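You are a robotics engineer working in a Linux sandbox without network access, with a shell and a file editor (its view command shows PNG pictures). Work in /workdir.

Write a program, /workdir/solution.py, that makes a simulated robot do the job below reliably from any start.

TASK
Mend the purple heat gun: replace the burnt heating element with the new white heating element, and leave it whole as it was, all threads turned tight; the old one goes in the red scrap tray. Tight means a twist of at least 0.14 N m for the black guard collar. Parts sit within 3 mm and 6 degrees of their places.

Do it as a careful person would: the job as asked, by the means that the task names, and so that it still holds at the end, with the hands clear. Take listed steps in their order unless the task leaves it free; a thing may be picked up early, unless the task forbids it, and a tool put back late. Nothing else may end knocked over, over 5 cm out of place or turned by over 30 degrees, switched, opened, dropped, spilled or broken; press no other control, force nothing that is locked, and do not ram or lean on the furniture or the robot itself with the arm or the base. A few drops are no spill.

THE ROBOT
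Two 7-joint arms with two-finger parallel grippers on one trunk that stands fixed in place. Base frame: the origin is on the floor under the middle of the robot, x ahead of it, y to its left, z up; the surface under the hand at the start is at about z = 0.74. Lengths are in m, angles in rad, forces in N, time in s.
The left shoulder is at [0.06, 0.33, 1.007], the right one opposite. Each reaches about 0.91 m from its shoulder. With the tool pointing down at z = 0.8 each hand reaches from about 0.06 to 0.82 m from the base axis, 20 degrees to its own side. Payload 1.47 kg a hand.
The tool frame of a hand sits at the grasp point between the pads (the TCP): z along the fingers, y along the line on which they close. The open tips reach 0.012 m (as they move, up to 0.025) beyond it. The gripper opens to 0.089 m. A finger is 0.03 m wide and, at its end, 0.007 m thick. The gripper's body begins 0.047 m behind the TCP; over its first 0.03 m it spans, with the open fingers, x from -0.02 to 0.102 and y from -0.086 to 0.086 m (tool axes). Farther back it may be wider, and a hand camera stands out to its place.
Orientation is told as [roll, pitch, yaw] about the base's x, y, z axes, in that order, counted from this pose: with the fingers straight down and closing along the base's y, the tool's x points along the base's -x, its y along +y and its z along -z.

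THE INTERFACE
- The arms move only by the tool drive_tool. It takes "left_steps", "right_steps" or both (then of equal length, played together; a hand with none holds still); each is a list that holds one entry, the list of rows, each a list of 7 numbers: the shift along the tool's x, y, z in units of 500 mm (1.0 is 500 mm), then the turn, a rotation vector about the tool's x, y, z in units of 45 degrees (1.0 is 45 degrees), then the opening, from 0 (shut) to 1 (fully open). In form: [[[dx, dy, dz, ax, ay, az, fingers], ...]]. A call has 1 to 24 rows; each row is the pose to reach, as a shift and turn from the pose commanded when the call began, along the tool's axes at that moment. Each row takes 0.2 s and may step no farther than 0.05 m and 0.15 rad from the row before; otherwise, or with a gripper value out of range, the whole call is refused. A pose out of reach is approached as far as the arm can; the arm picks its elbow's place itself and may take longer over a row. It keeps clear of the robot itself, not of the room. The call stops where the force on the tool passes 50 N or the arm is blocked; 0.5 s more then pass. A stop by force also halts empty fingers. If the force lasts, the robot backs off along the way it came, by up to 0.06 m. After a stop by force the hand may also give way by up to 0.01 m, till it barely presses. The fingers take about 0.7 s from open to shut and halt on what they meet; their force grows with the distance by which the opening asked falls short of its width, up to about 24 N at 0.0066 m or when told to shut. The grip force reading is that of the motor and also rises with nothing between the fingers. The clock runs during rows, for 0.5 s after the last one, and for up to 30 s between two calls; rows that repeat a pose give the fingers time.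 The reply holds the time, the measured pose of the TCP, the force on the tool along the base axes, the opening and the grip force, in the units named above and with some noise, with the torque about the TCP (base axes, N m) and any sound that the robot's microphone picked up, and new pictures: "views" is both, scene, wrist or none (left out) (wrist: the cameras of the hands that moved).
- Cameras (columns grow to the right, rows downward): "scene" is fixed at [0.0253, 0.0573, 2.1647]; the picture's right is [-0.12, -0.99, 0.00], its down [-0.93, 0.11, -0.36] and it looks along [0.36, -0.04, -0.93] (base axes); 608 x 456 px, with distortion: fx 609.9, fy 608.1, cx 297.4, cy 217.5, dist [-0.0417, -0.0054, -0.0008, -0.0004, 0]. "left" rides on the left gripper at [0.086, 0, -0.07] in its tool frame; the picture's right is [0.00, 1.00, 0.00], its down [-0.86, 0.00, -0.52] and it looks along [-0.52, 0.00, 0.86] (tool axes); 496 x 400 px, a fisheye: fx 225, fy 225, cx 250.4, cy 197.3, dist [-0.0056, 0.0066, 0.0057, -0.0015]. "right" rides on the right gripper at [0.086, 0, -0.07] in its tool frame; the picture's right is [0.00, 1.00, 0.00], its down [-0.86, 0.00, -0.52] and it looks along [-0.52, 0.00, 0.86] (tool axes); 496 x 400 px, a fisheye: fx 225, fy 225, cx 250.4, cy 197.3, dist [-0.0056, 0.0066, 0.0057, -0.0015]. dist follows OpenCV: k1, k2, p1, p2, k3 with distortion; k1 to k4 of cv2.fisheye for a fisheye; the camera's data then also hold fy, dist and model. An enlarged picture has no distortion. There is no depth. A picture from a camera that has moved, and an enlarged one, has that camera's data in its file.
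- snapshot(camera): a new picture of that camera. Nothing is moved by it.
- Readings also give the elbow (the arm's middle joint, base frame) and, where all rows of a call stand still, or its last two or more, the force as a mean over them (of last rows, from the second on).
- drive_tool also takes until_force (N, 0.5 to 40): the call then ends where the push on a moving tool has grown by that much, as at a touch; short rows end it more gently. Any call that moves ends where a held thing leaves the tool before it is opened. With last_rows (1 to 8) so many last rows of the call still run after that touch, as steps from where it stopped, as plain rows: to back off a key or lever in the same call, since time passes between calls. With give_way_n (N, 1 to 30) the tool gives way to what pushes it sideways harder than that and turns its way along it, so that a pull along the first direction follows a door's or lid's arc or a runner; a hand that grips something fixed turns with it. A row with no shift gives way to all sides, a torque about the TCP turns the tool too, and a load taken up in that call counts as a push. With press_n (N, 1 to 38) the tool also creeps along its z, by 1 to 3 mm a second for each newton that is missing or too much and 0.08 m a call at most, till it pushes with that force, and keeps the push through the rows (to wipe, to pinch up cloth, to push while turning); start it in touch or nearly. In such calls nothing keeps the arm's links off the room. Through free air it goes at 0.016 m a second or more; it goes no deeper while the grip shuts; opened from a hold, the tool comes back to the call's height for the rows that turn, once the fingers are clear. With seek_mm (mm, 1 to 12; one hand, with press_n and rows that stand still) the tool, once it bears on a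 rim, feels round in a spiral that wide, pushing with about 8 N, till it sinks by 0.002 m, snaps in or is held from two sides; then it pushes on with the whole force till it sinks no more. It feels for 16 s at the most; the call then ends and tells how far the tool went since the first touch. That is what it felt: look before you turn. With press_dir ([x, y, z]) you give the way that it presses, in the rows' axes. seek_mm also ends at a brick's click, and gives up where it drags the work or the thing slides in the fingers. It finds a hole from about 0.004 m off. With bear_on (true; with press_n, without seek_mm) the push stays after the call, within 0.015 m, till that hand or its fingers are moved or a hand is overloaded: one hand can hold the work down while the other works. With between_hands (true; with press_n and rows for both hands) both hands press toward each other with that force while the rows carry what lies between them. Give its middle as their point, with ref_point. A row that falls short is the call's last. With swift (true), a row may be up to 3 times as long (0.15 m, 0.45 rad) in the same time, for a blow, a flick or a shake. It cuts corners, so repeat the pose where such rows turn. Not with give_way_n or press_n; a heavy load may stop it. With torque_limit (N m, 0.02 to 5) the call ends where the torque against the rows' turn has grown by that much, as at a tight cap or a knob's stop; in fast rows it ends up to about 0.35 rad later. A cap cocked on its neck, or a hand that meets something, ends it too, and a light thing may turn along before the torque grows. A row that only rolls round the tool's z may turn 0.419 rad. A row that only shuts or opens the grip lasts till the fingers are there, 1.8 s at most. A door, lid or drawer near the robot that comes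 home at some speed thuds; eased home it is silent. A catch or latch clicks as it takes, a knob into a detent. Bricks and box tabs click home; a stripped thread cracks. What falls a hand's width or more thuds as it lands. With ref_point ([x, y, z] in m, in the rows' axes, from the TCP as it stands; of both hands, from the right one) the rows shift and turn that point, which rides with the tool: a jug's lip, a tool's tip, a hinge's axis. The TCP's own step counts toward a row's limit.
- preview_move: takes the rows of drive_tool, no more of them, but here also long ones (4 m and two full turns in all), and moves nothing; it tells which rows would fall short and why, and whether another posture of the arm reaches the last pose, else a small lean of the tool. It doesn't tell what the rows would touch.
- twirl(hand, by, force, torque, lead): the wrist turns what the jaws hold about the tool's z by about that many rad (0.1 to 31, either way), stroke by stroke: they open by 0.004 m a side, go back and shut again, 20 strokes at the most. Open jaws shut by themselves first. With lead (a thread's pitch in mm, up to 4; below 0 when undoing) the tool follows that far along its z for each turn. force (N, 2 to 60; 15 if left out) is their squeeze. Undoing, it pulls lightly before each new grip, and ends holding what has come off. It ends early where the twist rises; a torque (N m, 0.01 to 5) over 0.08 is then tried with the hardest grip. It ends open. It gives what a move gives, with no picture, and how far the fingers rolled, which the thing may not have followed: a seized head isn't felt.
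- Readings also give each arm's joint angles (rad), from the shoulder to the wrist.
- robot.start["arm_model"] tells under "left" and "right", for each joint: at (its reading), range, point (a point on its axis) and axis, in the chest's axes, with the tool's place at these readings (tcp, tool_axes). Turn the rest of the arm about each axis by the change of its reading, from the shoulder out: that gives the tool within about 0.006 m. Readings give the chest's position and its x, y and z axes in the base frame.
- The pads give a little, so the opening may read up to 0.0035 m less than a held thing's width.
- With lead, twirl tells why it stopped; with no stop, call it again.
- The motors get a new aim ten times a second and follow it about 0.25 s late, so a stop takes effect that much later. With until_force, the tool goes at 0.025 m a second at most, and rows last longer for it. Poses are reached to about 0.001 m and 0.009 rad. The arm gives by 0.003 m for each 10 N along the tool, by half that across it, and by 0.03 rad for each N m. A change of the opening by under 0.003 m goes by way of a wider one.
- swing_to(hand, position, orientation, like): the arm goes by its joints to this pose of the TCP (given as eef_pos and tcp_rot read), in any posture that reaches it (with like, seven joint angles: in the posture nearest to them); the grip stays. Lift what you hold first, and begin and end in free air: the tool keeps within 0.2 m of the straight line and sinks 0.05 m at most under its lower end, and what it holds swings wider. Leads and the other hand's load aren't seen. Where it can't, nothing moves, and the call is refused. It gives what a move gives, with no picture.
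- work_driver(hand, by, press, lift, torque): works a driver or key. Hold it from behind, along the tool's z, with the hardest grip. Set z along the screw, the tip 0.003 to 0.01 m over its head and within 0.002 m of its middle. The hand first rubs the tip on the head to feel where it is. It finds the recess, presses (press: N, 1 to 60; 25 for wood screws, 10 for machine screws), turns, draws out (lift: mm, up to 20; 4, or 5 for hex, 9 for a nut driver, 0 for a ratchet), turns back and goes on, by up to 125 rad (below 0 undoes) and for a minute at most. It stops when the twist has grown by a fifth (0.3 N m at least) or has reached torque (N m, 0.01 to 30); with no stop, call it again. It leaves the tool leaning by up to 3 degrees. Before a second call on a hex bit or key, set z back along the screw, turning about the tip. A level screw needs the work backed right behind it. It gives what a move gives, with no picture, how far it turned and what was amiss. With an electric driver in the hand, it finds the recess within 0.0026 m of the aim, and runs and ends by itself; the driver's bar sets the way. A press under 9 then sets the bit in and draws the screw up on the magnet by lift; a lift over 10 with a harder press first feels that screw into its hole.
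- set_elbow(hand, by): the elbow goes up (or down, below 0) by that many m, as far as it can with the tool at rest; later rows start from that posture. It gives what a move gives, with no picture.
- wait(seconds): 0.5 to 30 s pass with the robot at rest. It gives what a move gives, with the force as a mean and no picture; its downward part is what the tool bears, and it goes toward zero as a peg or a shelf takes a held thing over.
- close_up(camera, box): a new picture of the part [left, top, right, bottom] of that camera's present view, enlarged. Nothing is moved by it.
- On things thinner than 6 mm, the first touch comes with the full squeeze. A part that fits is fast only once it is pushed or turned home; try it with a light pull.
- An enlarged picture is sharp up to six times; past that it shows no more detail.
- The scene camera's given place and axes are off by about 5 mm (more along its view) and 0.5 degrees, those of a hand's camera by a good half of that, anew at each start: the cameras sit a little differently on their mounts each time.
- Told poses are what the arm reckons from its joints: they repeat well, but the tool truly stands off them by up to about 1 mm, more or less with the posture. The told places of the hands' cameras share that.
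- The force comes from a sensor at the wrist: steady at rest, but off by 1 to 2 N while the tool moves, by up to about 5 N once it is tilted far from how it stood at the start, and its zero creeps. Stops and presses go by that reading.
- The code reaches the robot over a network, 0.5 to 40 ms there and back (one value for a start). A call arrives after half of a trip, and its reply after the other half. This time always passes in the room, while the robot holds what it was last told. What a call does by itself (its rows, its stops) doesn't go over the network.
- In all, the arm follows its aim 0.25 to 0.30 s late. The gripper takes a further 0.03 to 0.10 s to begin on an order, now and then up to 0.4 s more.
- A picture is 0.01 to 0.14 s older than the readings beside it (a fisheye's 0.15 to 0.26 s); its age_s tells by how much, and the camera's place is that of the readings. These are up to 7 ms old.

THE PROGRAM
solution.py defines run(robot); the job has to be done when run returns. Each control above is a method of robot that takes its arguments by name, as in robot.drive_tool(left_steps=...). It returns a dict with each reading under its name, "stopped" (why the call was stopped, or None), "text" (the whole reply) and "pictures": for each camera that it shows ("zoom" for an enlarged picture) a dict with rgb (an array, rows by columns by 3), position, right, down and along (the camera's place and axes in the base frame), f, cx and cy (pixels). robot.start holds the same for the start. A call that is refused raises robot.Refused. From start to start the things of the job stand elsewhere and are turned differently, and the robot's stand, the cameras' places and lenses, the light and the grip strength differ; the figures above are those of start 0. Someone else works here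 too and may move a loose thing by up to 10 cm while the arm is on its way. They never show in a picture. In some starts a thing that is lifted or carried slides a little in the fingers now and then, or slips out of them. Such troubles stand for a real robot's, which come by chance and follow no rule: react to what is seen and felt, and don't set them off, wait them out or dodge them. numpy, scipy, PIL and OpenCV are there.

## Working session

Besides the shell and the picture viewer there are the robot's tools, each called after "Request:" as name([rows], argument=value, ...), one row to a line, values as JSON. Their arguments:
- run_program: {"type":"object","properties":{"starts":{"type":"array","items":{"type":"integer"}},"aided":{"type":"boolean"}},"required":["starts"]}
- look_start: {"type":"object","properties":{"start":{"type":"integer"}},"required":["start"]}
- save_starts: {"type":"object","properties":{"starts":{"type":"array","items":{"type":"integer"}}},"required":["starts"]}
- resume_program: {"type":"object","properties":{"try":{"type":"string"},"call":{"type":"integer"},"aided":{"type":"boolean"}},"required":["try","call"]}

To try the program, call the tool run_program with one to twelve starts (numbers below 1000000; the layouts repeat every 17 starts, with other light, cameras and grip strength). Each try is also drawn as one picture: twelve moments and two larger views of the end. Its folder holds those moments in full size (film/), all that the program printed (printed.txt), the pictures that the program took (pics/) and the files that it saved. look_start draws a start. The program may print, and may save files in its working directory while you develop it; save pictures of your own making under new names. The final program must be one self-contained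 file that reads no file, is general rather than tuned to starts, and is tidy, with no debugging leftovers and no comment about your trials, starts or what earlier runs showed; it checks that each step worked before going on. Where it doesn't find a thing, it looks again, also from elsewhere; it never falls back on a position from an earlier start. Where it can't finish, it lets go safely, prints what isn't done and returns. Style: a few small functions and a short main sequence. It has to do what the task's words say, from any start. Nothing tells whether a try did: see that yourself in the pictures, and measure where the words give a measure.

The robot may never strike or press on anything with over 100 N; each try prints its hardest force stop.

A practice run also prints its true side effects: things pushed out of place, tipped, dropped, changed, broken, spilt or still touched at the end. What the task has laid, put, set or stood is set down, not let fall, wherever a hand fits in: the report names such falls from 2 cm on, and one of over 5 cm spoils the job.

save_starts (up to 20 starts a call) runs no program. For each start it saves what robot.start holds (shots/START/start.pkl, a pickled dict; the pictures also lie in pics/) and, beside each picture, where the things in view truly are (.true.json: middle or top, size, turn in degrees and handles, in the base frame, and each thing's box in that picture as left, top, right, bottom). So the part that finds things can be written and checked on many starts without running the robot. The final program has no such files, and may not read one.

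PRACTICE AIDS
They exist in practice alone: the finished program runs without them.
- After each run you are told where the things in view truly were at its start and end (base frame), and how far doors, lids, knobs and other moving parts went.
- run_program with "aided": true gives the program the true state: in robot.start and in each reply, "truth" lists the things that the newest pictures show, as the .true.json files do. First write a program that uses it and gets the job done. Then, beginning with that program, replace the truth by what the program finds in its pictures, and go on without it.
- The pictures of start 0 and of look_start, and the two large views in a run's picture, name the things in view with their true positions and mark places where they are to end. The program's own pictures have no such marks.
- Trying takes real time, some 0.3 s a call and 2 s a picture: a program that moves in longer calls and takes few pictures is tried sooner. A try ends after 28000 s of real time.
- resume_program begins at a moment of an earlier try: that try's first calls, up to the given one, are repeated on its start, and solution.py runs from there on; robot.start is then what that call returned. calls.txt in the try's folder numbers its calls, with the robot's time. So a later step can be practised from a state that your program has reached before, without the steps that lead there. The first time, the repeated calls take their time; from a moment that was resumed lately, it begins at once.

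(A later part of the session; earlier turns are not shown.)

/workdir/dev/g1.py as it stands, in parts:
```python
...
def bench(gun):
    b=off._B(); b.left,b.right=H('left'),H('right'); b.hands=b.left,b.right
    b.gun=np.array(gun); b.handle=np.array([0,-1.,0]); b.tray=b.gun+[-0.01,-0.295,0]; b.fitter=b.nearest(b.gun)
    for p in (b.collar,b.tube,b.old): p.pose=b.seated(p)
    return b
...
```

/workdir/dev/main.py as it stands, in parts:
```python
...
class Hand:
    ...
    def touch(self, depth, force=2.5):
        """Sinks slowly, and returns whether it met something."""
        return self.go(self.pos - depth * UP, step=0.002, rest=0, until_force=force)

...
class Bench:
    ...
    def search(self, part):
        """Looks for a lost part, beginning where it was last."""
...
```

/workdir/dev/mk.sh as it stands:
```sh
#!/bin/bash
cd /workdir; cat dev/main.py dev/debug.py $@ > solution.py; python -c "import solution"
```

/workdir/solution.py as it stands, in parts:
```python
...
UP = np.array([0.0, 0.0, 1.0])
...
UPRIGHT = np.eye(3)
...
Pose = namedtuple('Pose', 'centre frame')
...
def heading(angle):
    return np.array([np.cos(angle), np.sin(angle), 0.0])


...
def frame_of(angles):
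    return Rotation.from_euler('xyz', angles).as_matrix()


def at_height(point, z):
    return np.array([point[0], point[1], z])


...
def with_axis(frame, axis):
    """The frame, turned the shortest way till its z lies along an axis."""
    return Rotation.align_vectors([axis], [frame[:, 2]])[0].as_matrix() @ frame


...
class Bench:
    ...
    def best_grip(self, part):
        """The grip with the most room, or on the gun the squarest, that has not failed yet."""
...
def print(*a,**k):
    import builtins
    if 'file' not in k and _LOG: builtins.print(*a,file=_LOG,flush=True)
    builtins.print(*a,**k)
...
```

```bash
cd /workdir/dev; sed -n '1,/^def take/p' g1.py | head -12 > h3.py; cat >> h3.py <<'E'
b=bench([0.597,-0.081,0.9])
for a in np.arange(0,6.3,0.7):
    axis=np.sin(0.48)*heading(a)+np.cos(0.48)*UP
    b.collar.pose=Pose(at_height(b.gun,0.93),with_axis(UPRIGHT,axis)); g=b.best_grip(b.collar)
    print('%.1f'%a,np.round(g.angles,2),'askew %.0f deg'%np.degrees(np.arcsin(frame_of(g.angles)[:,1]@axis)))
E
python h3.py; cd ..; dev/mk.sh; grep -c "^_RESUME=" solution.py
```

```text
0.0 [ 0.    0.   -0.17] askew 4 deg
0.7 [ 0.    0.   -2.57] askew -3 deg
1.4 [ 0.    0.   -1.97] askew -6 deg
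2.1 [ 0.    0.   -0.77] askew 7 deg
2.8 [ 0.    0.   -0.17] askew 5 deg
3.5 [ 0.    0.   -2.57] askew -6 deg
4.2 [ 0.    0.   -1.97] askew -3 deg
4.9 [ 0.    0.   -1.37] askew -0 deg
5.6 [ 0.    0.   -0.77] askew 2 deg
0
```

Request:
run_program(starts=[137,138,139,140,142,143,144,145,146,147,148,149], aided=false)

```text
start 137: the program ran to its end; ended at 715 s after 309 calls; force stops 0; side effects: none; picture: runs/042_start137/film.png
truly, at the start (base frame, m): steel nozzle tube middle [0.545, 0.02, 0.899], turned -90.0 degrees; white heating element middle [0.429, -0.053, 0.753], turned -174.0 degrees; black guard collar middle [0.545, 0.02, 0.87], turned -90.0 degrees; burnt heating element middle [0.545, 0.02, 0.89], turned -90.0 degrees; red scrap tray top [0.535, -0.275, 0.744], turned -90.0 degrees; purple heat gun middle [0.545, -0.037, 0.81], turned -90.0 degrees; spares block middle [0.535, 0.23, 0.749], turned -90.0 degrees; red scrap tray middle [0.535, -0.275, 0.757], turned -90.0 degrees
truly, at the end (base frame, m): steel nozzle tube middle [0.544, 0.02, 0.899], turned -82.0 degrees; white heating element middle [0.544, 0.02, 0.89], turned 90.0 degrees; black guard collar middle [0.544, 0.02, 0.87], turned 77.0 degrees; burnt heating element middle [0.535, -0.269, 0.757], turned -180.0 degrees; red scrap tray top [0.535, -0.275, 0.744], turned -90.0 degrees; red scrap tray middle [0.535, -0.275, 0.757], turned -90.0 degrees

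start 138: the program ran to its end; ended at 786 s after 352 calls; force stops 0; side effects: none; picture: runs/042_start138/film.png
truly, at the start (base frame, m): steel nozzle tube middle [0.545, 0.07, 0.899], turned -90.0 degrees; white heating element middle [0.359, 0.208, 0.753], turned 89.0 degrees; black guard collar middle [0.545, 0.07, 0.87], turned -90.0 degrees; burnt heating element middle [0.545, 0.07, 0.89], turned -90.0 degrees; red scrap tray top [0.535, -0.225, 0.744], turned -90.0 degrees; purple heat gun middle [0.545, 0.013, 0.81], turned -90.0 degrees; red scrap tray middle [0.535, -0.225, 0.757], turned -90.0 degrees; spares block middle [0.535, 0.28, 0.749], turned -90.0 degrees
truly, at the end (base frame, m): steel nozzle tube middle [0.545, 0.069, 0.899], turned -99.0 degrees; white heating element middle [0.545, 0.069, 0.89], turned 91.0 degrees; black guard collar middle [0.545, 0.069, 0.87], turned -123.0 degrees; burnt heating element middle [0.535, -0.22, 0.757], turned -180.0 degrees; red scrap tray top [0.535, -0.225, 0.744], turned -90.0 degrees; spares block middle [0.535, 0.28, 0.749], turned -90.0 degrees
TROUBLE ('the collar slipped out of the fingers',) lose<drive<rise<travel<set_down<put_aside<take_off call 89
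Trouble: the collar slipped out of the fingers

start 139: the program ran to its end; ended at 664 s after 284 calls; force stops 0; side effects: none; picture: runs/042_start139/film.png
truly, at the start (base frame, m): steel nozzle tube middle [0.645, 0.07, 0.899], turned -90.0 degrees; white heating element middle [0.53, 0.375, 0.753], turned 3.0 degrees; black guard collar middle [0.645, 0.07, 0.87], turned -90.0 degrees; burnt heating element middle [0.645, 0.07, 0.89], turned -90.0 degrees; red scrap tray top [0.635, -0.225, 0.744], turned -90.0 degrees; purple heat gun middle [0.645, 0.014, 0.81], turned -90.0 degrees
truly, at the end (base frame, m): steel nozzle tube middle [0.645, 0.071, 0.899], turned -93.0 degrees; white heating element middle [0.645, 0.071, 0.89], turned 91.0 degrees; black guard collar middle [0.645, 0.071, 0.87], turned 74.0 degrees; burnt heating element middle [0.64, -0.221, 0.757], turned 180.0 degrees; red scrap tray top [0.635, -0.225, 0.744], turned -90.0 degrees

start 140: the program ran to its end; ended at 672 s after 293 calls; force stops 0; side effects: none; picture: runs/042_start140/film.png
truly, at the start (base frame, m): steel nozzle tube middle [0.495, -0.08, 0.899], turned -90.0 degrees; white heating element middle [0.387, -0.164, 0.753], turned -82.0 degrees; black guard collar middle [0.495, -0.08, 0.87], turned -90.0 degrees; burnt heating element middle [0.495, -0.08, 0.89], turned -90.0 degrees; red scrap tray top [0.485, -0.375, 0.744], turned -90.0 degrees; purple heat gun middle [0.495, -0.137, 0.81], turned -90.0 degrees; spares block middle [0.485, 0.13, 0.749], turned -90.0 degrees; heat gun leaflet middle [0.688, 0.071, 0.873], turned -91.0 degrees
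truly, at the end (base frame, m): steel nozzle tube middle [0.495, -0.081, 0.899], turned -112.0 degrees; white heating element middle [0.496, -0.081, 0.89], turned 91.0 degrees; black guard collar middle [0.496, -0.081, 0.87], turned -119.0 degrees; burnt heating element middle [0.487, -0.37, 0.757], turned -180.0 degrees; red scrap tray top [0.485, -0.375, 0.744], turned -90.0 degrees; red scrap tray middle [0.485, -0.375, 0.757], turned -90.0 degrees

start 142: the program ran to its end; ended at 624 s after 272 calls; force stops 0; side effects: none; picture: runs/042_start142/film.png
truly, at the start (base frame, m): steel nozzle tube middle [0.545, -0.03, 0.899], turned -90.0 degrees; white heating element middle [0.552, 0.113, 0.753], turned 106.0 degrees; black guard collar middle [0.545, -0.03, 0.87], turned -90.0 degrees; burnt heating element middle [0.545, -0.03, 0.89], turned -90.0 degrees; red scrap tray top [0.535, -0.325, 0.744], turned -90.0 degrees; purple heat gun middle [0.545, -0.087, 0.81], turned -90.0 degrees; red scrap tray middle [0.535, -0.325, 0.757], turned -90.0 degrees; spares block middle [0.535, 0.18, 0.749], turned -90.0 degrees
truly, at the end (base frame, m): steel nozzle tube middle [0.545, -0.031, 0.899], turned -110.0 degrees; white heating element middle [0.546, -0.031, 0.89], turned 90.0 degrees; black guard collar middle [0.546, -0.031, 0.87], turned -126.0 degrees; burnt heating element middle [0.538, -0.321, 0.757], turned -180.0 degrees; red scrap tray top [0.535, -0.325, 0.744], turned -90.0 degrees; red scrap tray middle [0.535, -0.325, 0.757], turned -90.0 degrees

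start 143: the program ran to its end; ended at 655 s after 283 calls; force stops 0; side effects: none; picture: runs/042_start143/film.png
truly, at the start (base frame, m): steel nozzle tube middle [0.595, -0.03, 0.899], turned -90.0 degrees; white heating element middle [0.671, 0.193, 0.753], turned 47.0 degrees; black guard collar middle [0.595, -0.03, 0.87], turned -90.0 degrees; burnt heating element middle [0.595, -0.03, 0.89], turned -90.0 degrees; red scrap tray top [0.585, -0.325, 0.744], turned -90.0 degrees; purple heat gun middle [0.595, -0.087, 0.81], turned -90.0 degrees
truly, at the end (base frame, m): steel nozzle tube middle [0.596, -0.031, 0.899], turned -106.0 degrees; white heating element middle [0.596, -0.03, 0.89], turned 90.0 degrees; black guard collar middle [0.596, -0.03, 0.87], turned -122.0 degrees; burnt heating element middle [0.588, -0.32, 0.757], turned 180.0 degrees; red scrap tray top [0.585, -0.325, 0.744], turned -90.0 degrees; red scrap tray middle [0.585, -0.325, 0.757], turned -90.0 degrees

start 144: the program ran to its end; ended at 803 s after 349 calls; force stops 0; side effects: none; picture: runs/042_start144/film.png
truly, at the start (base frame, m): steel nozzle tube middle [0.595, 0.02, 0.899], turned -90.0 degrees; white heating element middle [0.449, 0.008, 0.753], turned 141.0 degrees; black guard collar middle [0.595, 0.02, 0.87], turned -90.0 degrees; burnt heating element middle [0.595, 0.02, 0.89], turned -90.0 degrees; red scrap tray top [0.585, -0.275, 0.744], turned -90.0 degrees; purple heat gun middle [0.595, -0.037, 0.81], turned -90.0 degrees; spares block middle [0.585, 0.23, 0.749], turned -90.0 degrees; red scrap tray middle [0.585, -0.275, 0.757], turned -90.0 degrees
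truly, at the end (base frame, m): steel nozzle tube middle [0.595, 0.02, 0.899], turned -87.0 degrees; white heating element middle [0.596, 0.019, 0.89], turned -90.0 degrees; black guard collar middle [0.596, 0.019, 0.87], turned 79.0 degrees; burnt heating element middle [0.587, -0.266, 0.757], turned -179.0 degrees; red scrap tray top [0.585, -0.275, 0.744], turned -90.0 degrees

start 145: the program ran to its end; ended at 672 s after 296 calls; force stops 0; side effects: none; picture: runs/042_start145/film.png
truly, at the start (base frame, m): steel nozzle tube middle [0.495, 0.07, 0.899], turned -90.0 degrees; white heating element middle [0.517, 0.187, 0.753], turned -107.0 degrees; black guard collar middle [0.495, 0.07, 0.87], turned -90.0 degrees; burnt heating element middle [0.495, 0.07, 0.89], turned -90.0 degrees; red scrap tray top [0.485, -0.225, 0.744], turned -90.0 degrees; red scrap tray middle [0.485, -0.225, 0.757], turned -90.0 degrees; purple heat gun middle [0.495, 0.013, 0.81], turned -90.0 degrees; spares block middle [0.485, 0.28, 0.749], turned -90.0 degrees; heat gun leaflet middle [0.674, 0.233, 0.873], turned -92.0 degrees; black tool battery middle [0.705, -0.35, 0.766], turned -76.0 degrees
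truly, at the end (base frame, m): steel nozzle tube middle [0.494, 0.07, 0.899], turned -78.0 degrees; white heating element middle [0.494, 0.069, 0.89], turned -90.0 degrees; black guard collar middle [0.494, 0.069, 0.87], turned 72.0 degrees; burnt heating element middle [0.486, -0.219, 0.757], turned -179.0 degrees; red scrap tray top [0.485, -0.225, 0.744], turned -90.0 degrees; spares block middle [0.485, 0.28, 0.749], turned -90.0 degrees; red scrap tray middle [0.485, -0.225, 0.757], turned -90.0 degrees

start 146: the program ran to its end; ended at 668 s after 305 calls; force stops 0; side effects: none; picture: runs/042_start146/film.png
truly, at the start (base frame, m): steel nozzle tube middle [0.595, 0.07, 0.899], turned -90.0 degrees; white heating element middle [0.392, 0.207, 0.753], turned -27.0 degrees; black guard collar middle [0.595, 0.07, 0.87], turned -90.0 degrees; burnt heating element middle [0.595, 0.07, 0.89], turned -90.0 degrees; red scrap tray top [0.585, -0.225, 0.744], turned -90.0 degrees; purple heat gun middle [0.595, 0.013, 0.81], turned -90.0 degrees
truly, at the end (base frame, m): steel nozzle tube middle [0.595, 0.069, 0.899], turned -90.0 degrees; white heating element middle [0.595, 0.069, 0.89], turned 91.0 degrees; black guard collar middle [0.595, 0.069, 0.87], turned 77.0 degrees; burnt heating element middle [0.587, -0.219, 0.757], turned 180.0 degrees; red scrap tray top [0.585, -0.225, 0.744], turned -90.0 degrees

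start 147: the program ran to its end; ended at 871 s after 384 calls; force stops 0; side effects: none; picture: runs/042_start147/film.png
truly, at the start (base frame, m): steel nozzle tube middle [0.595, -0.08, 0.899], turned -90.0 degrees; white heating element middle [0.727, -0.121, 0.753], turned -52.0 degrees; black guard collar middle [0.595, -0.08, 0.87], turned -90.0 degrees; burnt heating element middle [0.595, -0.08, 0.89], turned -90.0 degrees; red scrap tray top [0.585, -0.375, 0.744], turned -90.0 degrees; red scrap tray middle [0.585, -0.375, 0.757], turned -90.0 degrees; purple heat gun middle [0.595, -0.137, 0.81], turned -90.0 degrees; spares block middle [0.585, 0.13, 0.749], turned -90.0 degrees
truly, at the end (base frame, m): steel nozzle tube middle [0.595, -0.081, 0.899], turned -102.0 degrees; white heating element middle [0.595, -0.081, 0.89], turned 90.0 degrees; black guard collar middle [0.595, -0.081, 0.87], turned -115.0 degrees; burnt heating element middle [0.589, -0.369, 0.757], turned 179.0 degrees; red scrap tray top [0.585, -0.375, 0.744], turned -90.0 degrees; red scrap tray middle [0.585, -0.375, 0.757], turned -90.0 degrees
TROUBLE ('the collar slipped out of the fingers',) lose<drive<rise<travel<over_gun<put_on<refit_collar call 265
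Trouble: the collar slipped out of the fingers

start 148: the program ran to its end; ended at 986 s after 466 calls; force stops 0; side effects: none; picture: runs/042_start148/film.png
truly, at the start (base frame, m): steel nozzle tube middle [0.545, -0.03, 0.899], turned -90.0 degrees; white heating element middle [0.537, 0.281, 0.753], turned -28.0 degrees; black guard collar middle [0.545, -0.03, 0.87], turned -90.0 degrees; burnt heating element middle [0.545, -0.03, 0.89], turned -90.0 degrees; red scrap tray top [0.535, -0.325, 0.744], turned -90.0 degrees; purple heat gun middle [0.545, -0.087, 0.81], turned -90.0 degrees; red scrap tray middle [0.535, -0.325, 0.757], turned -90.0 degrees; spares block middle [0.535, 0.18, 0.749], turned -90.0 degrees
truly, at the end (base frame, m): steel nozzle tube middle [0.545, -0.031, 0.899], turned -133.0 degrees; white heating element middle [0.545, -0.031, 0.89], turned 91.0 degrees; black guard collar middle [0.545, -0.031, 0.87], turned -123.0 degrees; burnt heating element middle [0.537, -0.32, 0.757], turned 180.0 degrees; red scrap tray top [0.535, -0.325, 0.744], turned -90.0 degrees; red scrap tray middle [0.535, -0.325, 0.757], turned -90.0 degrees
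TROUBLE ('the tube slipped out of the fingers',) lose<drive<rise<travel<over_gun<put_on<refit_tube call 242
Trouble: the tube slipped out of the fingers
TROUBLE ('the tube slipped out of the fingers',) lose<drive<travel<set_down<put_aside<fetch<put_on<re call 273
Trouble: the tube slipped out of the fingers

start 149: the program ran to its end; ended at 723 s after 324 calls; force stops 0; side effects: none; picture: runs/042_start149/film.png
truly, at the start (base frame, m): steel nozzle tube middle [0.545, -0.03, 0.899], turned -90.0 degrees; white heating element middle [0.605, 0.202, 0.753], turned -14.0 degrees; black guard collar middle [0.545, -0.03, 0.87], turned -90.0 degrees; burnt heating element middle [0.545, -0.03, 0.89], turned -90.0 degrees; red scrap tray top [0.535, -0.325, 0.744], turned -90.0 degrees; purple heat gun middle [0.545, -0.087, 0.81], turned -90.0 degrees; red scrap tray middle [0.535, -0.325, 0.757], turned -90.0 degrees; spares block middle [0.535, 0.18, 0.749], turned -90.0 degrees
truly, at the end (base frame, m): steel nozzle tube middle [0.546, -0.031, 0.899], turned -112.0 degrees; white heating element middle [0.546, -0.031, 0.89], turned 89.0 degrees; black guard collar middle [0.546, -0.031, 0.87], turned -128.0 degrees; burnt heating element middle [0.535, -0.321, 0.757], turned -180.0 degrees; red scrap tray top [0.535, -0.325, 0.744], turned -90.0 degrees; red scrap tray middle [0.535, -0.325, 0.757], turned -90.0 degrees
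```

```bash
cd /workdir; for f in runs/042*/log.txt; do echo $f el:$(grep -c "touch.*sink<insert<plug_in" $f) tube:$(grep -c "touch.*sink<insert<put_on<refit_tube" $f) collar:$(grep -c "touch.*sink<insert<put_on<refit_collar" $f) pops:$(grep -c "pop" $f) $(grep "twirl<refit" $f | cut -c1-140) $(tail -1 $f | cut -c1-80); done
```

```text
runs/042_start137/log.txt el:3 tube:1 collar:1 pops:1 >> 696.4 left ['fingers rolled: 12.113', 'strokes: 6', 'stopped: the twist at the wrist rose to the torque asked for'] twirl<refit_collar 050 t706 l collar 0.82 [0.5435, 0.0197, 0.871] d[-0.4 -0. 1. ] [-0. 0. 0.]
runs/042_start138/log.txt el:2 tube:9 collar:3 pops:1 >> 768.9 left ['fingers rolled: 12.322', 'strokes: 6', 'stopped: the twist at the wrist rose to the torque asked for'] twirl<refit_collar 055 t778 l collar 0.63 [0.5442, 0.0687, 0.8719] d[-0.2 -0.1 1.9] [-0. 0. 0.]
runs/042_start139/log.txt el:2 tube:2 collar:1 pops:1 >> 645.5 left ['fingers rolled: 12.165', 'strokes: 6', 'stopped: the twist at the wrist rose to the torque asked for'] twirl<refit_collar 050 t655 l collar 0.79 [0.6441, 0.07, 0.8713] d[-0.5 -0.4 1.3] [-0. 0. 0.] |
runs/042_start140/log.txt el:2 tube:1 collar:2 pops:1 >> 650.2 right ['fingers rolled: 12.531', 'strokes: 6', 'stopped: the twist at the wrist rose to the torque asked for'] twirl<refit_colla 054 t664 r collar 0.62 [0.4943, -0.0816, 0.8707] d[-0.5 0.3 0.7] [-0. 0. 0.]
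runs/042_start142/log.txt el:2 tube:1 collar:2 pops:1 >> 601.2 right ['fingers rolled: 12.723', 'strokes: 6', 'stopped: the twist at the wrist rose to the torque asked for'] twirl<refit_colla 047 t616 r collar 0.78 [0.546, -0.0304, 0.8705] d[ 0.2 -0.1 0.5] [-0. 0. 0.]
runs/042_start143/log.txt el:2 tube:1 collar:2 pops:2 >> 630.8 right ['fingers rolled: 12.793', 'strokes: 6', 'stopped: the twist at the wrist rose to the torque asked for'] twirl<refit_colla 049 t647 r collar 0.82 [0.5942, -0.0314, 0.8709] d[-0.6 0.7 0.9] [-0. 0. 0.]
runs/042_start144/log.txt el:2 tube:2 collar:1 pops:1 >> 785.2 left ['fingers rolled: 12.13', 'strokes: 6', 'stopped: the twist at the wrist rose to the torque asked for'] twirl<refit_collar 058 t795 l collar 0.75 [0.5947, 0.0191, 0.8706] d[-0.3 -0.2 0.6] [-0. 0. 0.]
runs/042_start145/log.txt el:2 tube:2 collar:3 pops:1 >> 655.0 left ['fingers rolled: 11.851', 'strokes: 6', 'stopped: the twist at the wrist rose to the torque asked for'] twirl<refit_collar 051 t665 l collar 0.83 [0.4944, 0.0698, 0.8707] d[-0.2 -0.1 0.7] [-0. 0. 0.]
runs/042_start146/log.txt el:2 tube:1 collar:5 pops:1 >> 649.2 left ['fingers rolled: 12.043', 'strokes: 6', 'stopped: the twist at the wrist rose to the torque asked for'] twirl<refit_collar 046 t659 l collar 0.83 [0.5933, 0.0683, 0.8709] d[-0.8 -0.6 0.9] [-0. 0. 0.]
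runs/042_start147/log.txt el:2 tube:1 collar:2 pops:1 >> 846.1 right ['fingers rolled: 12.706', 'strokes: 6', 'stopped: the twist at the wrist rose to the torque asked for'] twirl<refit_colla 068 t862 r collar 0.76 [0.5952, -0.0806, 0.8703] d[-0.6 -0.1 0.3] [-0. 0. 0.]
runs/042_start148/log.txt el:2 tube:1 collar:8 pops:1 >> 964.0 right ['fingers rolled: 12.723', 'strokes: 6', 'stopped: the twist at the wrist rose to the torque asked for'] twirl<refit_colla 070 t977 r collar 0.76 [0.5459, -0.0299, 0.8711] d[-0.2 -0.3 1.1] [-0. 0. 0.]
runs/042_start149/log.txt el:3 tube:1 collar:4 pops:1 >> 699.1 right ['fingers rolled: 12.723', 'strokes: 6', 'stopped: the twist at the wrist rose to the torque asked for'] twirl<refit_colla 055 t714 r collar 0.58 [0.5446, -0.0327, 0.8704] d[-0.5 0.2 0.4] [-0. 0. 0.]
```

```bash
cd /workdir; awk '/== step 5/{p=1} p' runs/042_start144/log.txt | cut -c1-170 | head -70
```

```text
== step 5 plug in the white element call 238 t 537.1
   travel r [ 0.425 -0.145  0.818] [ 0.    0.96 -1.57] 11s [ 0.2  0.2 -0.1  2.5  1.3  1.  -2.6] close_in<pick<fetch<plug_in
038 t549 r white  1.46 [0.4258, -0.1198, 0.7536] d[ 1.  -0.9 -1.4] [90.  -0.2 11.1]  | 4s confirm<close_in<pick<fetch<plug_in
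   grasp r white element [0.4259, -0.1457, 0.768] [-0.    0.96 -1.57] open 0.0255 load 0.1 room 0.0200 clutter 0
039 t559 r white  0.98 [0.4272, -0.1194, 0.7818] d[ 0.9 -0.1 13.3] [  -0.2    0.9 -168.8]  | 3s measure_hold<plug_in
040 t559 r white  1.04 [0.4274, -0.1195, 0.7818] d[ 0.1 -0.1 -0. ] [0.2 0.3 0.1]  | 1s measure_hold<plug_in
   travel r [0.61  0.017 0.97 ] [ 0.   -0.61 -0.2 ] 14s [ 0.6  0.4  0.1  1.7 -0.7  0.8 -1.8] plug_in
041 t574 r socket 1.81 [0.5949, 0.0189, 0.8703] d[-0.1 -0.7  0.3] [-0.   0.   0.2]  | 0s plug_in
042 t574 r white  0.94 [0.6252, 0.0127, 0.9424] d[-0.  -2.4 13. ] [  -0.1   -0.1 -168.7]  | 3s measure_hold<plug_in
043 t574 r white  1.07 [0.6255, 0.0127, 0.9424] d[ 0.3  0.1 -0.1] [ 0.1 -0.1  2.3]  | 1s measure_hold<plug_in
   aim [0.5793, 0.0228, 0.917] [ 0.005 -0.62  -0.216]
044 t581 r white  1.05 [0.5943, 0.019, 0.9202] d[ 0.  -0.6 14. ] [  -0.2   -0.3 -167.6]  | 2s measure_hold<insert<plug_in
045 t581 r white  1.19 [0.5945, 0.019, 0.9203] d[0.2 0.  0.1] [ 0.1  0.  -1. ]  | 1s measure_hold<insert<plug_in
   aim [0.5791, 0.0231, 0.917] [ 0.006 -0.613 -0.199]
   >> 590.0 right ['heard: snap'] drive<touch<sink<insert<plug_in
   touch True r [0.5798, 0.0229, 0.9169] open 0.0255 sink<insert<plug_in
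   touch True r [0.5799, 0.023, 0.9168] open 0.0255 plug_in
== step 6 put the tube back call 268 t 598.5
   travel l [0.595 0.02  0.977] [0.   0.   0.07] 114s [ 0.5  0.5  0.1  1.3 -0.   1.3 -2.5] over_gun<sight<put_on<refit_tube
046 t610 l white  0.82 [0.5942, 0.0194, 0.8895] d[-0.8 -0.1  0. ] [-0.  0.  0.]  | 1s sight<put_on<refit_tube
   travel l [0.495 0.12  0.84 ] [0.   0.   0.15] 12s [ 0.5  0.2 -0.   2.2  0.   0.8 -2.6] close_in<pick<fetch<put_on<refit_tube
047 t624 l tube 1.63 [0.4952, 0.1198, 0.773] d[-0.2 -0.1 -2. ] [-0.  0.  0.]  | 1s confirm<close_in<pick<fetch<put_on<refit_tube
   grasp l tube [0.4952, 0.1198, 0.79] [ 0.   -0.    0.15] open 0.0329 load -0.1 room 0.0200 clutter 0
   travel l [0.595 0.019 1.012] [0.   0.   0.07] 6s [ 0.5  0.5  0.1  1.2 -0.   1.4 -2.5] over_gun<put_on<refit_tube
048 t637 l tube 1.43 [0.5954, 0.0204, 0.9944] d[ 0.4  0.3 13.9] [-0.2  0.3 -0. ]  | 2s measure_hold<insert<put_on<refit_tube
049 t637 l tube 1.59 [0.5953, 0.0205, 0.9947] d[-0.1  0.   0.3] [ 0.1  0.  -0. ]  | 1s measure_hold<insert<put_on<refit_tube
   aim [0.5942, 0.019, 0.9162] [ 0.002 -0.009  0.077]
   touch True l [0.5938, 0.0189, 0.9206] open 0.0329 sink<insert<put_on<refit_tube
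050 t654 l tube 1.41 [0.5941, 0.0193, 0.9703] d[ 0.  -0.1 13.5] [-0.4 -0.1  0. ]  | 2s measure_hold<insert<put_on<refit_tube
051 t654 l tube 1.60 [0.5939, 0.0194, 0.9705] d[-0.2  0.   0.1] [ 0.1 -0.  -0. ]  | 1s measure_hold<insert<put_on<refit_tube
   aim [0.5944, 0.019, 0.9165] [ 0.005 -0.008  0.077]
   touch True l [0.5946, 0.0192, 0.9166] open 0.0329 sink<insert<put_on<refit_tube
   travel l [0.595 0.019 0.977] [0.   0.   0.07] 3s [ 0.5  0.5  0.1  1.3 -0.   1.3 -2.5] over_gun<sight<refit_tube
052 t670 l tube 1.37 [0.5947, 0.0196, 0.8988] d[-0.   0.1 -0.2] [-0.  0.  0.]  | 1s sight<refit_tube
== step 7 screw the collar on tight call 308 t 674.7
   travel l [0.595 0.02  0.977] [0.   0.   0.07] 2s [ 0.5  0.5  0.1  1.3 -0.   1.3 -2.5] over_gun<sight<put_on<refit_collar
053 t677 l tube 1.40 [0.5949, 0.0194, 0.8984] d[ 0.2 -0.2 -0.6] [-0.  0.  0.]  | 1s sight<put_on<refit_collar
   travel l [0.425 0.24  0.826] [0.   0.   0.36] 13s [ 0.3 -0.1 -0.1  2.6 -0.   0.6 -2.5] close_in<pick<fetch<put_on<refit_collar
054 t691 l collar 1.27 [0.4251, 0.2399, 0.7557] d[ 0.  -0.1 -1.3] [-0.  0.  0.]  | 1s confirm<close_in<pick<fetch<put_on<refit_collar
   grasp l collar [0.4251, 0.2399, 0.7757] [ 0.   -0.    0.36] open 0.0504 load -0.2 room 0.0200 clutter 0
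   travel l [0.595 0.019 1.012] [0.   0.   0.07] 6s [ 0.5  0.5  0.1  1.2 -0.   1.4 -2.5] over_gun<put_on<refit_collar
055 t704 l collar 1.02 [0.5959, 0.0195, 0.9927] d[ 0.8 -0.  13.6] [-0.7  0.4 -0. ]  | 2s measure_hold<insert<put_on<refit_collar
056 t704 l collar 0.98 [0.5957, 0.0195, 0.9925] d[-0.2  0.  -0.2] [ 0.2  0.2 -0. ]  | 1s measure_hold<insert<put_on<refit_collar
   aim [0.5941, 0.0191, 0.897] [ 0.006 -0.011  0.073]
   touch True l [0.5942, 0.0188, 0.897] open 0.0504 sink<insert<put_on<refit_collar
   >> 785.2 left ['fingers rolled: 12.13', 'strokes: 6', 'stopped: the twist at the wrist rose to the torque asked for'] twirl<refit_collar
   travel l [0.595 0.019 0.977] [0.   0.   0.07] 8s [ 0.2  0.6  0.5  1.3 -0.2  1.3 -2.4] over_gun<sight<refit_collar
057 t795 l tube 1.32 [0.595, 0.0193, 0.8992] d[ 0.1 -0.1  0.2] [-0.  0.  0.]  | 1s sight<refit_collar
058 t795 l collar 0.75 [0.5947, 0.0191, 0.8706] d[-0.3 -0.2  0.6] [-0.  0.  0.]  | 1s refit_collar
```

```bash
cd /workdir; awk '/== step 6/{p=1} p' runs/042_start138/log.txt | cut -c1-170 | head -50; echo; grep -B6 -A12 "pop" runs/042_start143/log.txt | cut -c1-170 | head -70
```

```text
== step 6 put the tube back call 221 t 520.7
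   travel l [0.545 0.071 0.977] [0.   0.   0.11] 113s [ 0.3  0.3  0.3  1.7 -0.1  1.2 -2.5] over_gun<sight<put_on<refit_tube
039 t529 l white  0.79 [0.5439, 0.0692, 0.8895] d[-0.8 -1.4  0. ] [-0.  0.  0.]  | 1s sight<put_on<refit_tube
   travel l [0.445 0.24  0.841] [0.   0.   0.37] 12s [ 0.1 -0.   0.1  2.5  0.   0.7 -2.5] close_in<pick<fetch<put_on<refit_tube
040 t543 l tube 1.58 [0.4451, 0.2401, 0.7733] d[ 0.  -0.2 -1.7] [-0.  0.  0.]  | 1s confirm<close_in<pick<fetch<put_on<refit_tube
   grasp l tube [0.4451, 0.2401, 0.7903] [-0.    0.    0.37] open 0.0317 load -0.7 room 0.0200 clutter 81
   travel l [0.544 0.069 1.012] [0.   0.   0.11] 6s [ 0.2  0.3  0.3  1.6 -0.1  1.3 -2.5] over_gun<put_on<refit_tube
041 t555 l tube 1.35 [0.5443, 0.069, 0.9966] d[-0.3  0.8 14.7] [  0.1   0.1 -21.2]  | 2s measure_hold<insert<put_on<refit_tube
042 t555 l tube 1.56 [0.5443, 0.0693, 0.9969] d[-0.1  0.3  0.3] [ 0. -0.  0.]  | 1s measure_hold<insert<put_on<refit_tube
   aim [0.545, 0.0685, 0.9144] [-0.002 -0.001  0.108]
   touch True l [0.5458, 0.0692, 0.9195] open 0.0317 sink<insert<put_on<refit_tube
043 t572 l tube 1.41 [0.5449, 0.0694, 0.9707] d[ 0.1 -0.7 13.1] [  0.1   0.  -21.2]  | 2s measure_hold<insert<put_on<refit_tube
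044 t572 l tube 1.63 [0.5447, 0.0696, 0.9706] d[-0.2  0.1 -0.1] [-0.   0.1 -0. ]  | 1s measure_hold<insert<put_on<refit_tube
   aim [0.545, 0.0691, 0.9154] [-0.001 -0.002  0.108]
   touch True l [0.5453, 0.0689, 0.9199] open 0.0317 sink<insert<put_on<refit_tube
   touch True l [0.5452, 0.0696, 0.9195] open 0.0317 sink<insert<put_on<refit_tube
   touch True l [0.5453, 0.0686, 0.9193] open 0.0317 sink<insert<put_on<refit_tube
   touch True l [0.5452, 0.0696, 0.9185] open 0.0317 sink<insert<put_on<refit_tube
   touch True l [0.5433, 0.0685, 0.9196] open 0.0317 sink<insert<put_on<refit_tube
   touch True l [0.5457, 0.0688, 0.9196] open 0.0317 sink<insert<put_on<refit_tube
   touch True l [0.545, 0.0707, 0.9197] open 0.0317 sink<insert<put_on<refit_tube
045 t615 l tube 1.45 [0.5443, 0.0711, 0.9717] d[ 0.3  0.2 14.4] [-0.1  0.9  0. ]  | 2s measure_hold<insert<put_on<refit_tube
046 t615 l tube 1.61 [0.5441, 0.0711, 0.9717] d[-0.2  0.   0. ] [-0.   0.1 -0. ]  | 1s measure_hold<insert<put_on<refit_tube
   aim [0.5447, 0.0688, 0.915] [ 0.001 -0.02   0.108]
   touch True l [0.5446, 0.0689, 0.9155] open 0.0317 sink<insert<put_on<refit_tube
   travel l [0.544 0.069 0.977] [0.   0.   0.11] 3s [ 0.2  0.3  0.3  1.7 -0.1  1.2 -2.5] over_gun<sight<refit_tube
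047 t631 l tube 1.45 [0.544, 0.0692, 0.8996] d[-0.3 -0.1  0.6] [-0.  0.  0.]  | 1s sight<refit_tube
== step 7 screw the collar on tight call 293 t 635.3
   travel l [0.544 0.069 0.977] [0.   0.   0.11] 2s [ 0.2  0.3  0.3  1.7 -0.1  1.2 -2.5] over_gun<sight<put_on<refit_collar
048 t638 l tube 1.45 [0.544, 0.0693, 0.8998] d[-0.1  0.1  0.8] [-0.  0.  0.]  | 1s sight<put_on<refit_collar
   travel l [0.375 0.15  0.826] [0.   0.   0.08] 12s [ 0.2 -0.1  0.3  2.6  0.1  0.6 -2.6] close_in<pick<fetch<put_on<refit_collar
049 t652 l collar 1.16 [0.3745, 0.1499, 0.7565] d[-0.4  0.4 -0.5] [-0.  0.  0.]  | 1s confirm<close_in<pick<fetch<put_on<refit_collar
   grasp l collar [0.3745, 0.1499, 0.7765] [0.   0.   0.08] open 0.0512 load -0.9 room 0.0200 clutter 81
   travel l [0.544 0.069 1.012] [0.   0.   0.11] 6s [ 0.2  0.3  0.3  1.6 -0.1  1.3 -2.5] over_gun<put_on<refit_collar
050 t664 l collar 1.03 [0.5444, 0.0698, 0.9927] d[ 0.1  0.4 13.5] [0.4 0.4 0. ]  | 2s measure_hold<insert<put_on<refit_collar
051 t664 l collar 0.93 [0.5446, 0.0703, 0.9928] d[0.2 0.5 0.1] [-0.6 -0.1 -0. ]  | 1s measure_hold<insert<put_on<refit_collar
   aim [0.5433, 0.0679, 0.8961] [ 0.004 -0.004  0.106]
   touch True l [0.5435, 0.0674, 0.9552] open 0.0512 sink<insert<put_on<refit_collar
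052 t681 l collar 0.92 [0.5433, 0.0684, 0.9473] d[-0.5 -1.  13.9] [0.8 0.7 0. ]  | 2s measure_hold<insert<put_on<refit_collar
053 t681 l collar 0.80 [0.5433, 0.0684, 0.9473] d[-0.1  0.   0.1] [ 0.2 -0.1  0. ]  | 1s measure_hold<insert<put_on<refit_collar
   aim [0.5436, 0.0694, 0.8961] [-0.018 -0.016  0.106]
   touch True l [0.5439, 0.0689, 0.9557] open 0.0512 sink<insert<put_on<refit_collar
   touch True l [0.5429, 0.0691, 0.8972] open 0.0512 sink<insert<put_on<refit_collar
   >> 768.9 left ['fingers rolled: 12.322', 'strokes: 6', 'stopped: the twist at the wrist rose to the torque asked for'] twirl<refit_collar
   travel l [0.544 0.069 0.977] [0.   0.   0.11] 8s [ 0.1  0.3  0.5  1.7 -0.1  1.2 -2.4] over_gun<sight<refit_collar
054 t778 l tube 1.39 [0.5444, 0.0688, 0.8999] d[ 0.5 -0.5  0.9] [-0.  0.  0.]  | 1s sight<refit_collar
055 t778 l collar 0.63 [0.5442, 0.0687, 0.8719] d[-0.2 -0.1  1.9] [-0.  0.  0.]  | 1s refit_collar

023 t253 r collar 1.16 [0.4231, 0.149, 0.8204] d[ 0.  -0.   0.3] [0.2 0.1 0. ]  | 1s measure_hold<set_down<put_aside<take_off
   touch True r [0.4249, 0.1517, 0.7762] open 0.0515 set_down<put_aside<take_off
== step 3 take off the tube call 109 t 271.0
   travel r [ 0.594 -0.031  0.966] [ 0.    0.   -0.09] 5s [ 0.2  0.5  0.5  1.4 -0.3  1.3 -2.4] close_in<pick<take_off
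024 t277 r tube 1.57 [0.5933, -0.0327, 0.8996] d[-0.5 -1.3  0.3] [0.3 0.6 0. ]  | 0s confirm<close_in<pick<take_off
   grasp r tube [0.5933, -0.0327, 0.9166] [ 0.  -0.  -0.1] open 0.0325 load -0.8 room -0.0226 clutter 423
   >> 286.3 right ['heard: pop'] drive<draw_off<close_in<pick<take_off
   travel r [0.494 0.031 0.855] [ 0.   -0.01 -0.2 ] 12s [ 0.3  0.5  0.5  1.8 -0.3  0.9 -2.1] set_down<put_aside<take_off
025 t299 r tube 1.55 [0.4947, 0.0288, 0.8378] d[ 0.7 -1.3 14. ] [ 0.5 -0.5 -0. ]  | 1s measure_hold<set_down<put_aside<take_off
026 t299 r tube 1.65 [0.4949, 0.0288, 0.8381] d[0.2 0.  0.3] [ 0.  -0.1  0. ]  | 1s measure_hold<set_down<put_aside<take_off
   touch True r [0.4936, 0.0319, 0.7908] open 0.0325 set_down<put_aside<take_off
== step 4 put the burnt element in the tray call 134 t 317.0
   travel l [0.594 0.029 0.868] [ 0.   -0.9  -1.57] 16s [ 0.3  0.5 -0.   1.8  1.2  1.   1. ] gun_held<pick<fetch<scrap
   travel r [ 0.584 -0.032  0.965] [ 0.   -0.61  0.  ] 8s [ 0.5  0.2  0.1  2.  -0.7  0.5 -2. ] close_in<pick<fetch<scrap
027 t352 r burnt  1.17 [0.5925, -0.0329, 0.8902] d[-1.5 -1.4  0.7] [ 0.1 -0.3  0. ]  | 1s confirm<close_in<pick<fetch<scrap
   >> 356.8 right ['heard: snap'] drive<fingers<grasp<close_in<pick<fetch<scrap
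   grasp r burnt element [0.5827, -0.0329, 0.9161] [ 0.   -0.61 -0.  ] open 0.026 load 0.2 room -0.0238 clutter 423
   >> 358.8 right ['heard: pop'] drive<draw_off<close_in<pick<fetch<scrap
   travel r [ 0.452 -0.466  1.012] [ 0.    0.96 -1.57] 22s [-0.2  0.3 -0.5  1.8  0.8  1.9 -2.5] look_for_tray<scrap
   patch is_red 0.0 None
   patch is_red 0.0195 [ 0.587 -0.321  0.76 ]
   travel r [ 0.589 -0.347  0.831] [ 0.    0.96 -1.57] 10s [-0.1  0.7 -0.3  1.7  1.1  1.5 -2.5] set_down<scrap
028 t391 r burnt  0.98 [0.5879, -0.3233, 0.8205] d[ 1.3 -1.2 12.6] [ 0.1  0.5 -0. ]  | 2s measure_hold<set_down<scrap
029 t391 r burnt  1.14 [0.5878, -0.3233, 0.8206] d[-0.  -0.   0.1] [-0.  -0.1  0.1]  | 1s measure_hold<set_down<scrap
   touch True r [0.5876, -0.3461, 0.7717] open 0.026 set_down<scrap
030 t405 r burnt  1.32 [0.5873, -0.3204, 0.7588] d[0.4 0.8 3.8] [89.7  0.3 -0.3]  | 3s confirm<scrap
   travel r [ 0.447 -0.461  1.012] [ 0.    0.96 -1.57] 9s [-0.3  0.2 -0.5  1.8  0.7  1.9 -2.5] look_for_tray<scrap
   patch is_red 0.0 None
   patch is_red 0.0177 [ 0.587 -0.32   0.76 ]
== step 5 plug in the white element call 180 t 413.3
```

```bash
cd /workdir; awk '/== step 7/{p=1} p' runs/042_start148/log.txt | cut -c1-170 | head -50; awk '/== step 7/{p=1} p' runs/042_start146/log.txt | cut -c1-170 | head -50
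```

```text
== step 7 screw the collar on tight call 353 t 774.5
   travel r [ 0.546 -0.031  0.977] [ 0.    0.   -0.05] 2s [ 0.5  0.3  0.1  1.6 -0.   1.2 -2.5] over_gun<sight<put_on<refit_collar
063 t777 r tube 1.46 [0.5463, -0.0307, 0.8986] d[-0.  -0.1 -0.4] [-0.  0.  0.]  | 1s sight<put_on<refit_collar
   travel r [0.376 0.181 0.826] [0.   0.   0.42] 13s [ 0.8  0.6  0.3  1.6 -0.2  0.9 -2.4] close_in<pick<fetch<put_on<refit_collar
064 t791 r collar 1.29 [0.3756, 0.1809, 0.7558] d[-0.1  0.2 -1.2] [-0.  0.  0.]  | 1s confirm<close_in<pick<fetch<put_on<refit_collar
   grasp r collar [0.3756, 0.1809, 0.7758] [0.   0.01 0.42] open 0.0522 load -0.4 room 0.0200 clutter 485
   travel r [ 0.546 -0.031  1.012] [ 0.    0.   -0.05] 6s [ 0.5  0.3  0.1  1.5 -0.   1.3 -2.5] over_gun<put_on<refit_collar
065 t805 r collar 1.01 [0.5461, -0.0305, 0.992] d[ 0.3  0.9 13. ] [-0.4  0.4 -0. ]  | 2s measure_hold<insert<put_on<refit_collar
066 t805 r collar 0.93 [0.5458, -0.03, 0.9921] d[-0.3  0.5  0.1] [-0.2 -0.2 -0. ]  | 1s measure_hold<insert<put_on<refit_collar
   aim [0.5465, -0.0326, 0.8971] [ 0.012  0.001 -0.049]
   touch True r [0.5468, -0.0327, 0.9552] open 0.0522 sink<insert<put_on<refit_collar
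067 t823 r collar 0.96 [0.5461, -0.0306, 0.949] d[-0.1 -0.8 14.2] [0.1 0.6 0. ]  | 2s measure_hold<insert<put_on<refit_collar
068 t823 r collar 0.90 [0.5461, -0.0305, 0.9489] d[ 0.   0.  -0.1] [-0.  0.  0.]  | 1s measure_hold<insert<put_on<refit_collar
   aim [0.5463, -0.0316, 0.897] [-0.001 -0.011 -0.049]
   touch True r [0.5462, -0.032, 0.9551] open 0.0522 sink<insert<put_on<refit_collar
   touch True r [0.5464, -0.0305, 0.9549] open 0.0522 sink<insert<put_on<refit_collar
   touch True r [0.5472, -0.032, 0.9554] open 0.0522 sink<insert<put_on<refit_collar
   touch True r [0.5472, -0.0307, 0.9551] open 0.0522 sink<insert<put_on<refit_collar
   touch True r [0.5454, -0.0311, 0.9551] open 0.0522 sink<insert<put_on<refit_collar
   touch True r [0.5478, -0.0313, 0.9551] open 0.0522 sink<insert<put_on<refit_collar
   touch True r [0.5458, -0.0305, 0.8974] open 0.0522 sink<insert<put_on<refit_collar
   >> 964.0 right ['fingers rolled: 12.723', 'strokes: 6', 'stopped: the twist at the wrist rose to the torque asked for'] twirl<refit_collar
   travel r [ 0.546 -0.031  0.977] [ 0.    0.   -0.05] 12s [ 0.5  0.3  0.   1.6 -0.   1.2 -2.5] over_gun<sight<refit_collar
069 t977 r tube 1.50 [0.5461, -0.0296, 0.8985] d[-0.2  1.1 -0.5] [-0.  0.  0.]  | 1s sight<refit_collar
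070 t977 r collar 0.76 [0.5459, -0.0299, 0.8711] d[-0.2 -0.3  1.1] [-0.  0.  0.]  | 1s refit_collar
== step 7 screw the collar on tight call 224 t 489.3
   travel l [0.593 0.069 0.977] [0.   0.   0.14] 2s [ 0.2  0.4  0.3  1.5 -0.1  1.3 -2.5] over_gun<sight<put_on<refit_collar
039 t491 l tube 1.59 [0.5932, 0.0686, 0.8992] d[-0.2 -0.   0.2] [-0.  0.  0.]  | 1s sight<put_on<refit_collar
   travel l [0.425 0.27  0.825] [0.   0.   0.44] 13s [ 0.  -0.1  0.1  2.6  0.   0.6 -2.6] close_in<pick<fetch<put_on<refit_collar
040 t506 l collar 1.25 [0.4246, 0.2699, 0.7558] d[-0.1  0.1 -1.2] [-0.  0.  0.]  | 1s confirm<close_in<pick<fetch<put_on<refit_collar
   grasp l collar [0.4246, 0.2699, 0.7758] [ 0.   -0.01  0.44] open 0.0517 load -0.2 room 0.0200 clutter 559
   travel l [0.593 0.069 1.012] [0.   0.   0.14] 6s [ 0.2  0.4  0.3  1.4 -0.1  1.4 -2.5] over_gun<put_on<refit_collar
041 t519 l collar 1.09 [0.5928, 0.0684, 0.9912] d[ 0.2 -0.4 13.6] [ 0.1  0.6 -0. ]  | 3s measure_hold<insert<put_on<refit_collar
042 t519 l collar 1.02 [0.5926, 0.0688, 0.9915] d[-0.2  0.4  0.3] [-0.1 -0.1 -0. ]  | 1s measure_hold<insert<put_on<refit_collar
   aim [0.5932, 0.0679, 0.896] [ 0.001 -0.016  0.14 ]
   touch True l [0.5935, 0.0677, 0.9546] open 0.0517 sink<insert<put_on<refit_collar
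043 t537 l collar 1.06 [0.5932, 0.0676, 0.9482] d[ 0.3 -0.3 13.7] [-0.6  0.9 -0. ]  | 2s measure_hold<insert<put_on<refit_collar
044 t537 l collar 0.97 [0.5932, 0.0679, 0.9481] d[ 0.   0.3 -0.1] [ 0.1  0.1 -0. ]  | 1s measure_hold<insert<put_on<refit_collar
   aim [0.5927, 0.0677, 0.8963] [ 0.009 -0.032  0.14 ]
   touch True l [0.5928, 0.0672, 0.9545] open 0.0517 sink<insert<put_on<refit_collar
   touch True l [0.5924, 0.0678, 0.9543] open 0.0517 sink<insert<put_on<refit_collar
   touch True l [0.5929, 0.0668, 0.9547] open 0.0517 sink<insert<put_on<refit_collar
   touch True l [0.5936, 0.0681, 0.8969] open 0.0517 sink<insert<put_on<refit_collar
   >> 649.2 left ['fingers rolled: 12.043', 'strokes: 6', 'stopped: the twist at the wrist rose to the torque asked for'] twirl<refit_collar
   travel l [0.593 0.069 0.977] [0.   0.   0.14] 8s [ 0.1  0.5  0.5  1.4 -0.2  1.3 -2.4] over_gun<sight<refit_collar
045 t659 l tube 1.48 [0.5941, 0.0689, 0.8989] d[ 1.   0.3 -0.1] [-0.  0.  0.]  | 1s sight<refit_collar
046 t659 l collar 0.83 [0.5933, 0.0683, 0.8709] d[-0.8 -0.6  0.9] [-0.  0.  0.]  | 1s refit_collar
```

```bash
cd /workdir; ls runs/042_start144 | grep -v pkl; grep -c . runs/042_start144/printed.txt; echo; for f in runs/03[4-9]*/log.txt runs/042*/log.txt; do grep -H "travel.*search<pick" $f | head -1 | cut -c1-170; done; echo; grep -H "is_red" runs/03[4-9]*/log.txt runs/042*/log.txt | grep -v None | python -c "
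import sys,re,collections,numpy as np
d=collections.defaultdict(list)
for l in sys.stdin:
    f=l.split(':')[0]; m=re.search(r'is_red (\S+) \[(.*)\]',l)
    if float(m[1])>0.008: d[f].append([float(x) for x in m[2].split()][:2])
for f,v in d.items():
    v=np.array(v); r=np.ptp(v,axis=0)
    if r.max()>0.03: print(f,r)
"
```

```text
calls.txt
film
film.png
log.txt
pics
printed.txt
solution.py
state1.pk
state2.pk
state3.pk
state4.pk
state5.pk
state6.pk
state7.pk
0

runs/035_start102/log.txt:   travel r [ 0.503 -0.056  1.025] [ 0.    0.   -0.05] 15s [ 0.5  0.1  0.   1.7 -0.   1.3 -2.5] search<pick<lay_out
runs/035_start111/log.txt:   travel l [0.516 0.187 1.025] [0.  0.  0.3] 11s [ 0.4 -0.  -0.1  1.9 -0.   1.3 -2.5] search<pick<lay_out
runs/035_start113/log.txt:   travel r [ 0.423 -0.09   1.025] [ 0.    0.   -0.02] 10s [ 0.  -0.2  0.5  2.   0.1  1.3 -2.6] search<pick<fetch<plug_in
runs/037_start115/log.txt:   travel l [0.376 0.18  1.025] [0.   0.   0.16] 186s [ 0.2 -0.4  0.2  2.3  0.1  1.3 -2.6] search<pick<fetch<put_on<refit_collar
runs/037_start118/log.txt:   travel l [0.476 0.09  1.025] [0.   0.   0.08] 364s [ 0.3  0.   0.3  1.9 -0.   1.3 -2.5] search<pick<fetch<put_on<refit_collar
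runs/037_start119/log.txt:   travel r [ 0.458 -0.156  1.025] [ 0.    0.   -0.19] 13s [ 0.6 -0.1 -0.2  2.  -0.   1.3 -2.5] search<pick<fetch<put_on<refit_tube
runs/037_start125/log.txt:   travel l [0.445 0.061 1.025] [ 0.    0.   -0.01] 140s [ 0.3 -0.   0.3  1.9  0.   1.3 -2.6] search<pick<fetch<put_on<refit_tube
runs/039_start126/log.txt:   travel l [0.497 0.03  1.025] [ 0.  0. -0.] 132s [ 0.3  0.2  0.4  1.7 -0.1  1.3 -2.5] search<pick<fetch<put_on<refit_tube
runs/039_start136/log.txt:   travel r [ 0.597 -0.081  1.012] [ 0.    0.   -0.17] 3s [ 0.1  0.4  0.5  1.4 -0.2  1.4 -2.4] over_gun<fell_back<search<pick<take_off<refit_tub
runs/042_start144/log.txt:   travel l [0.447 0.008 1.025] [ 0.    0.   -0.09] 30s [ 0.3  0.1  0.4  1.8 -0.   1.3 -2.5] search<pick<lay_out
runs/042_start149/log.txt:   travel l [0.604 0.202 1.025] [0.   0.   0.37] 15s [ 0.3  0.3 -0.   1.5  0.   1.3 -2.5] search<pick<lay_out
```

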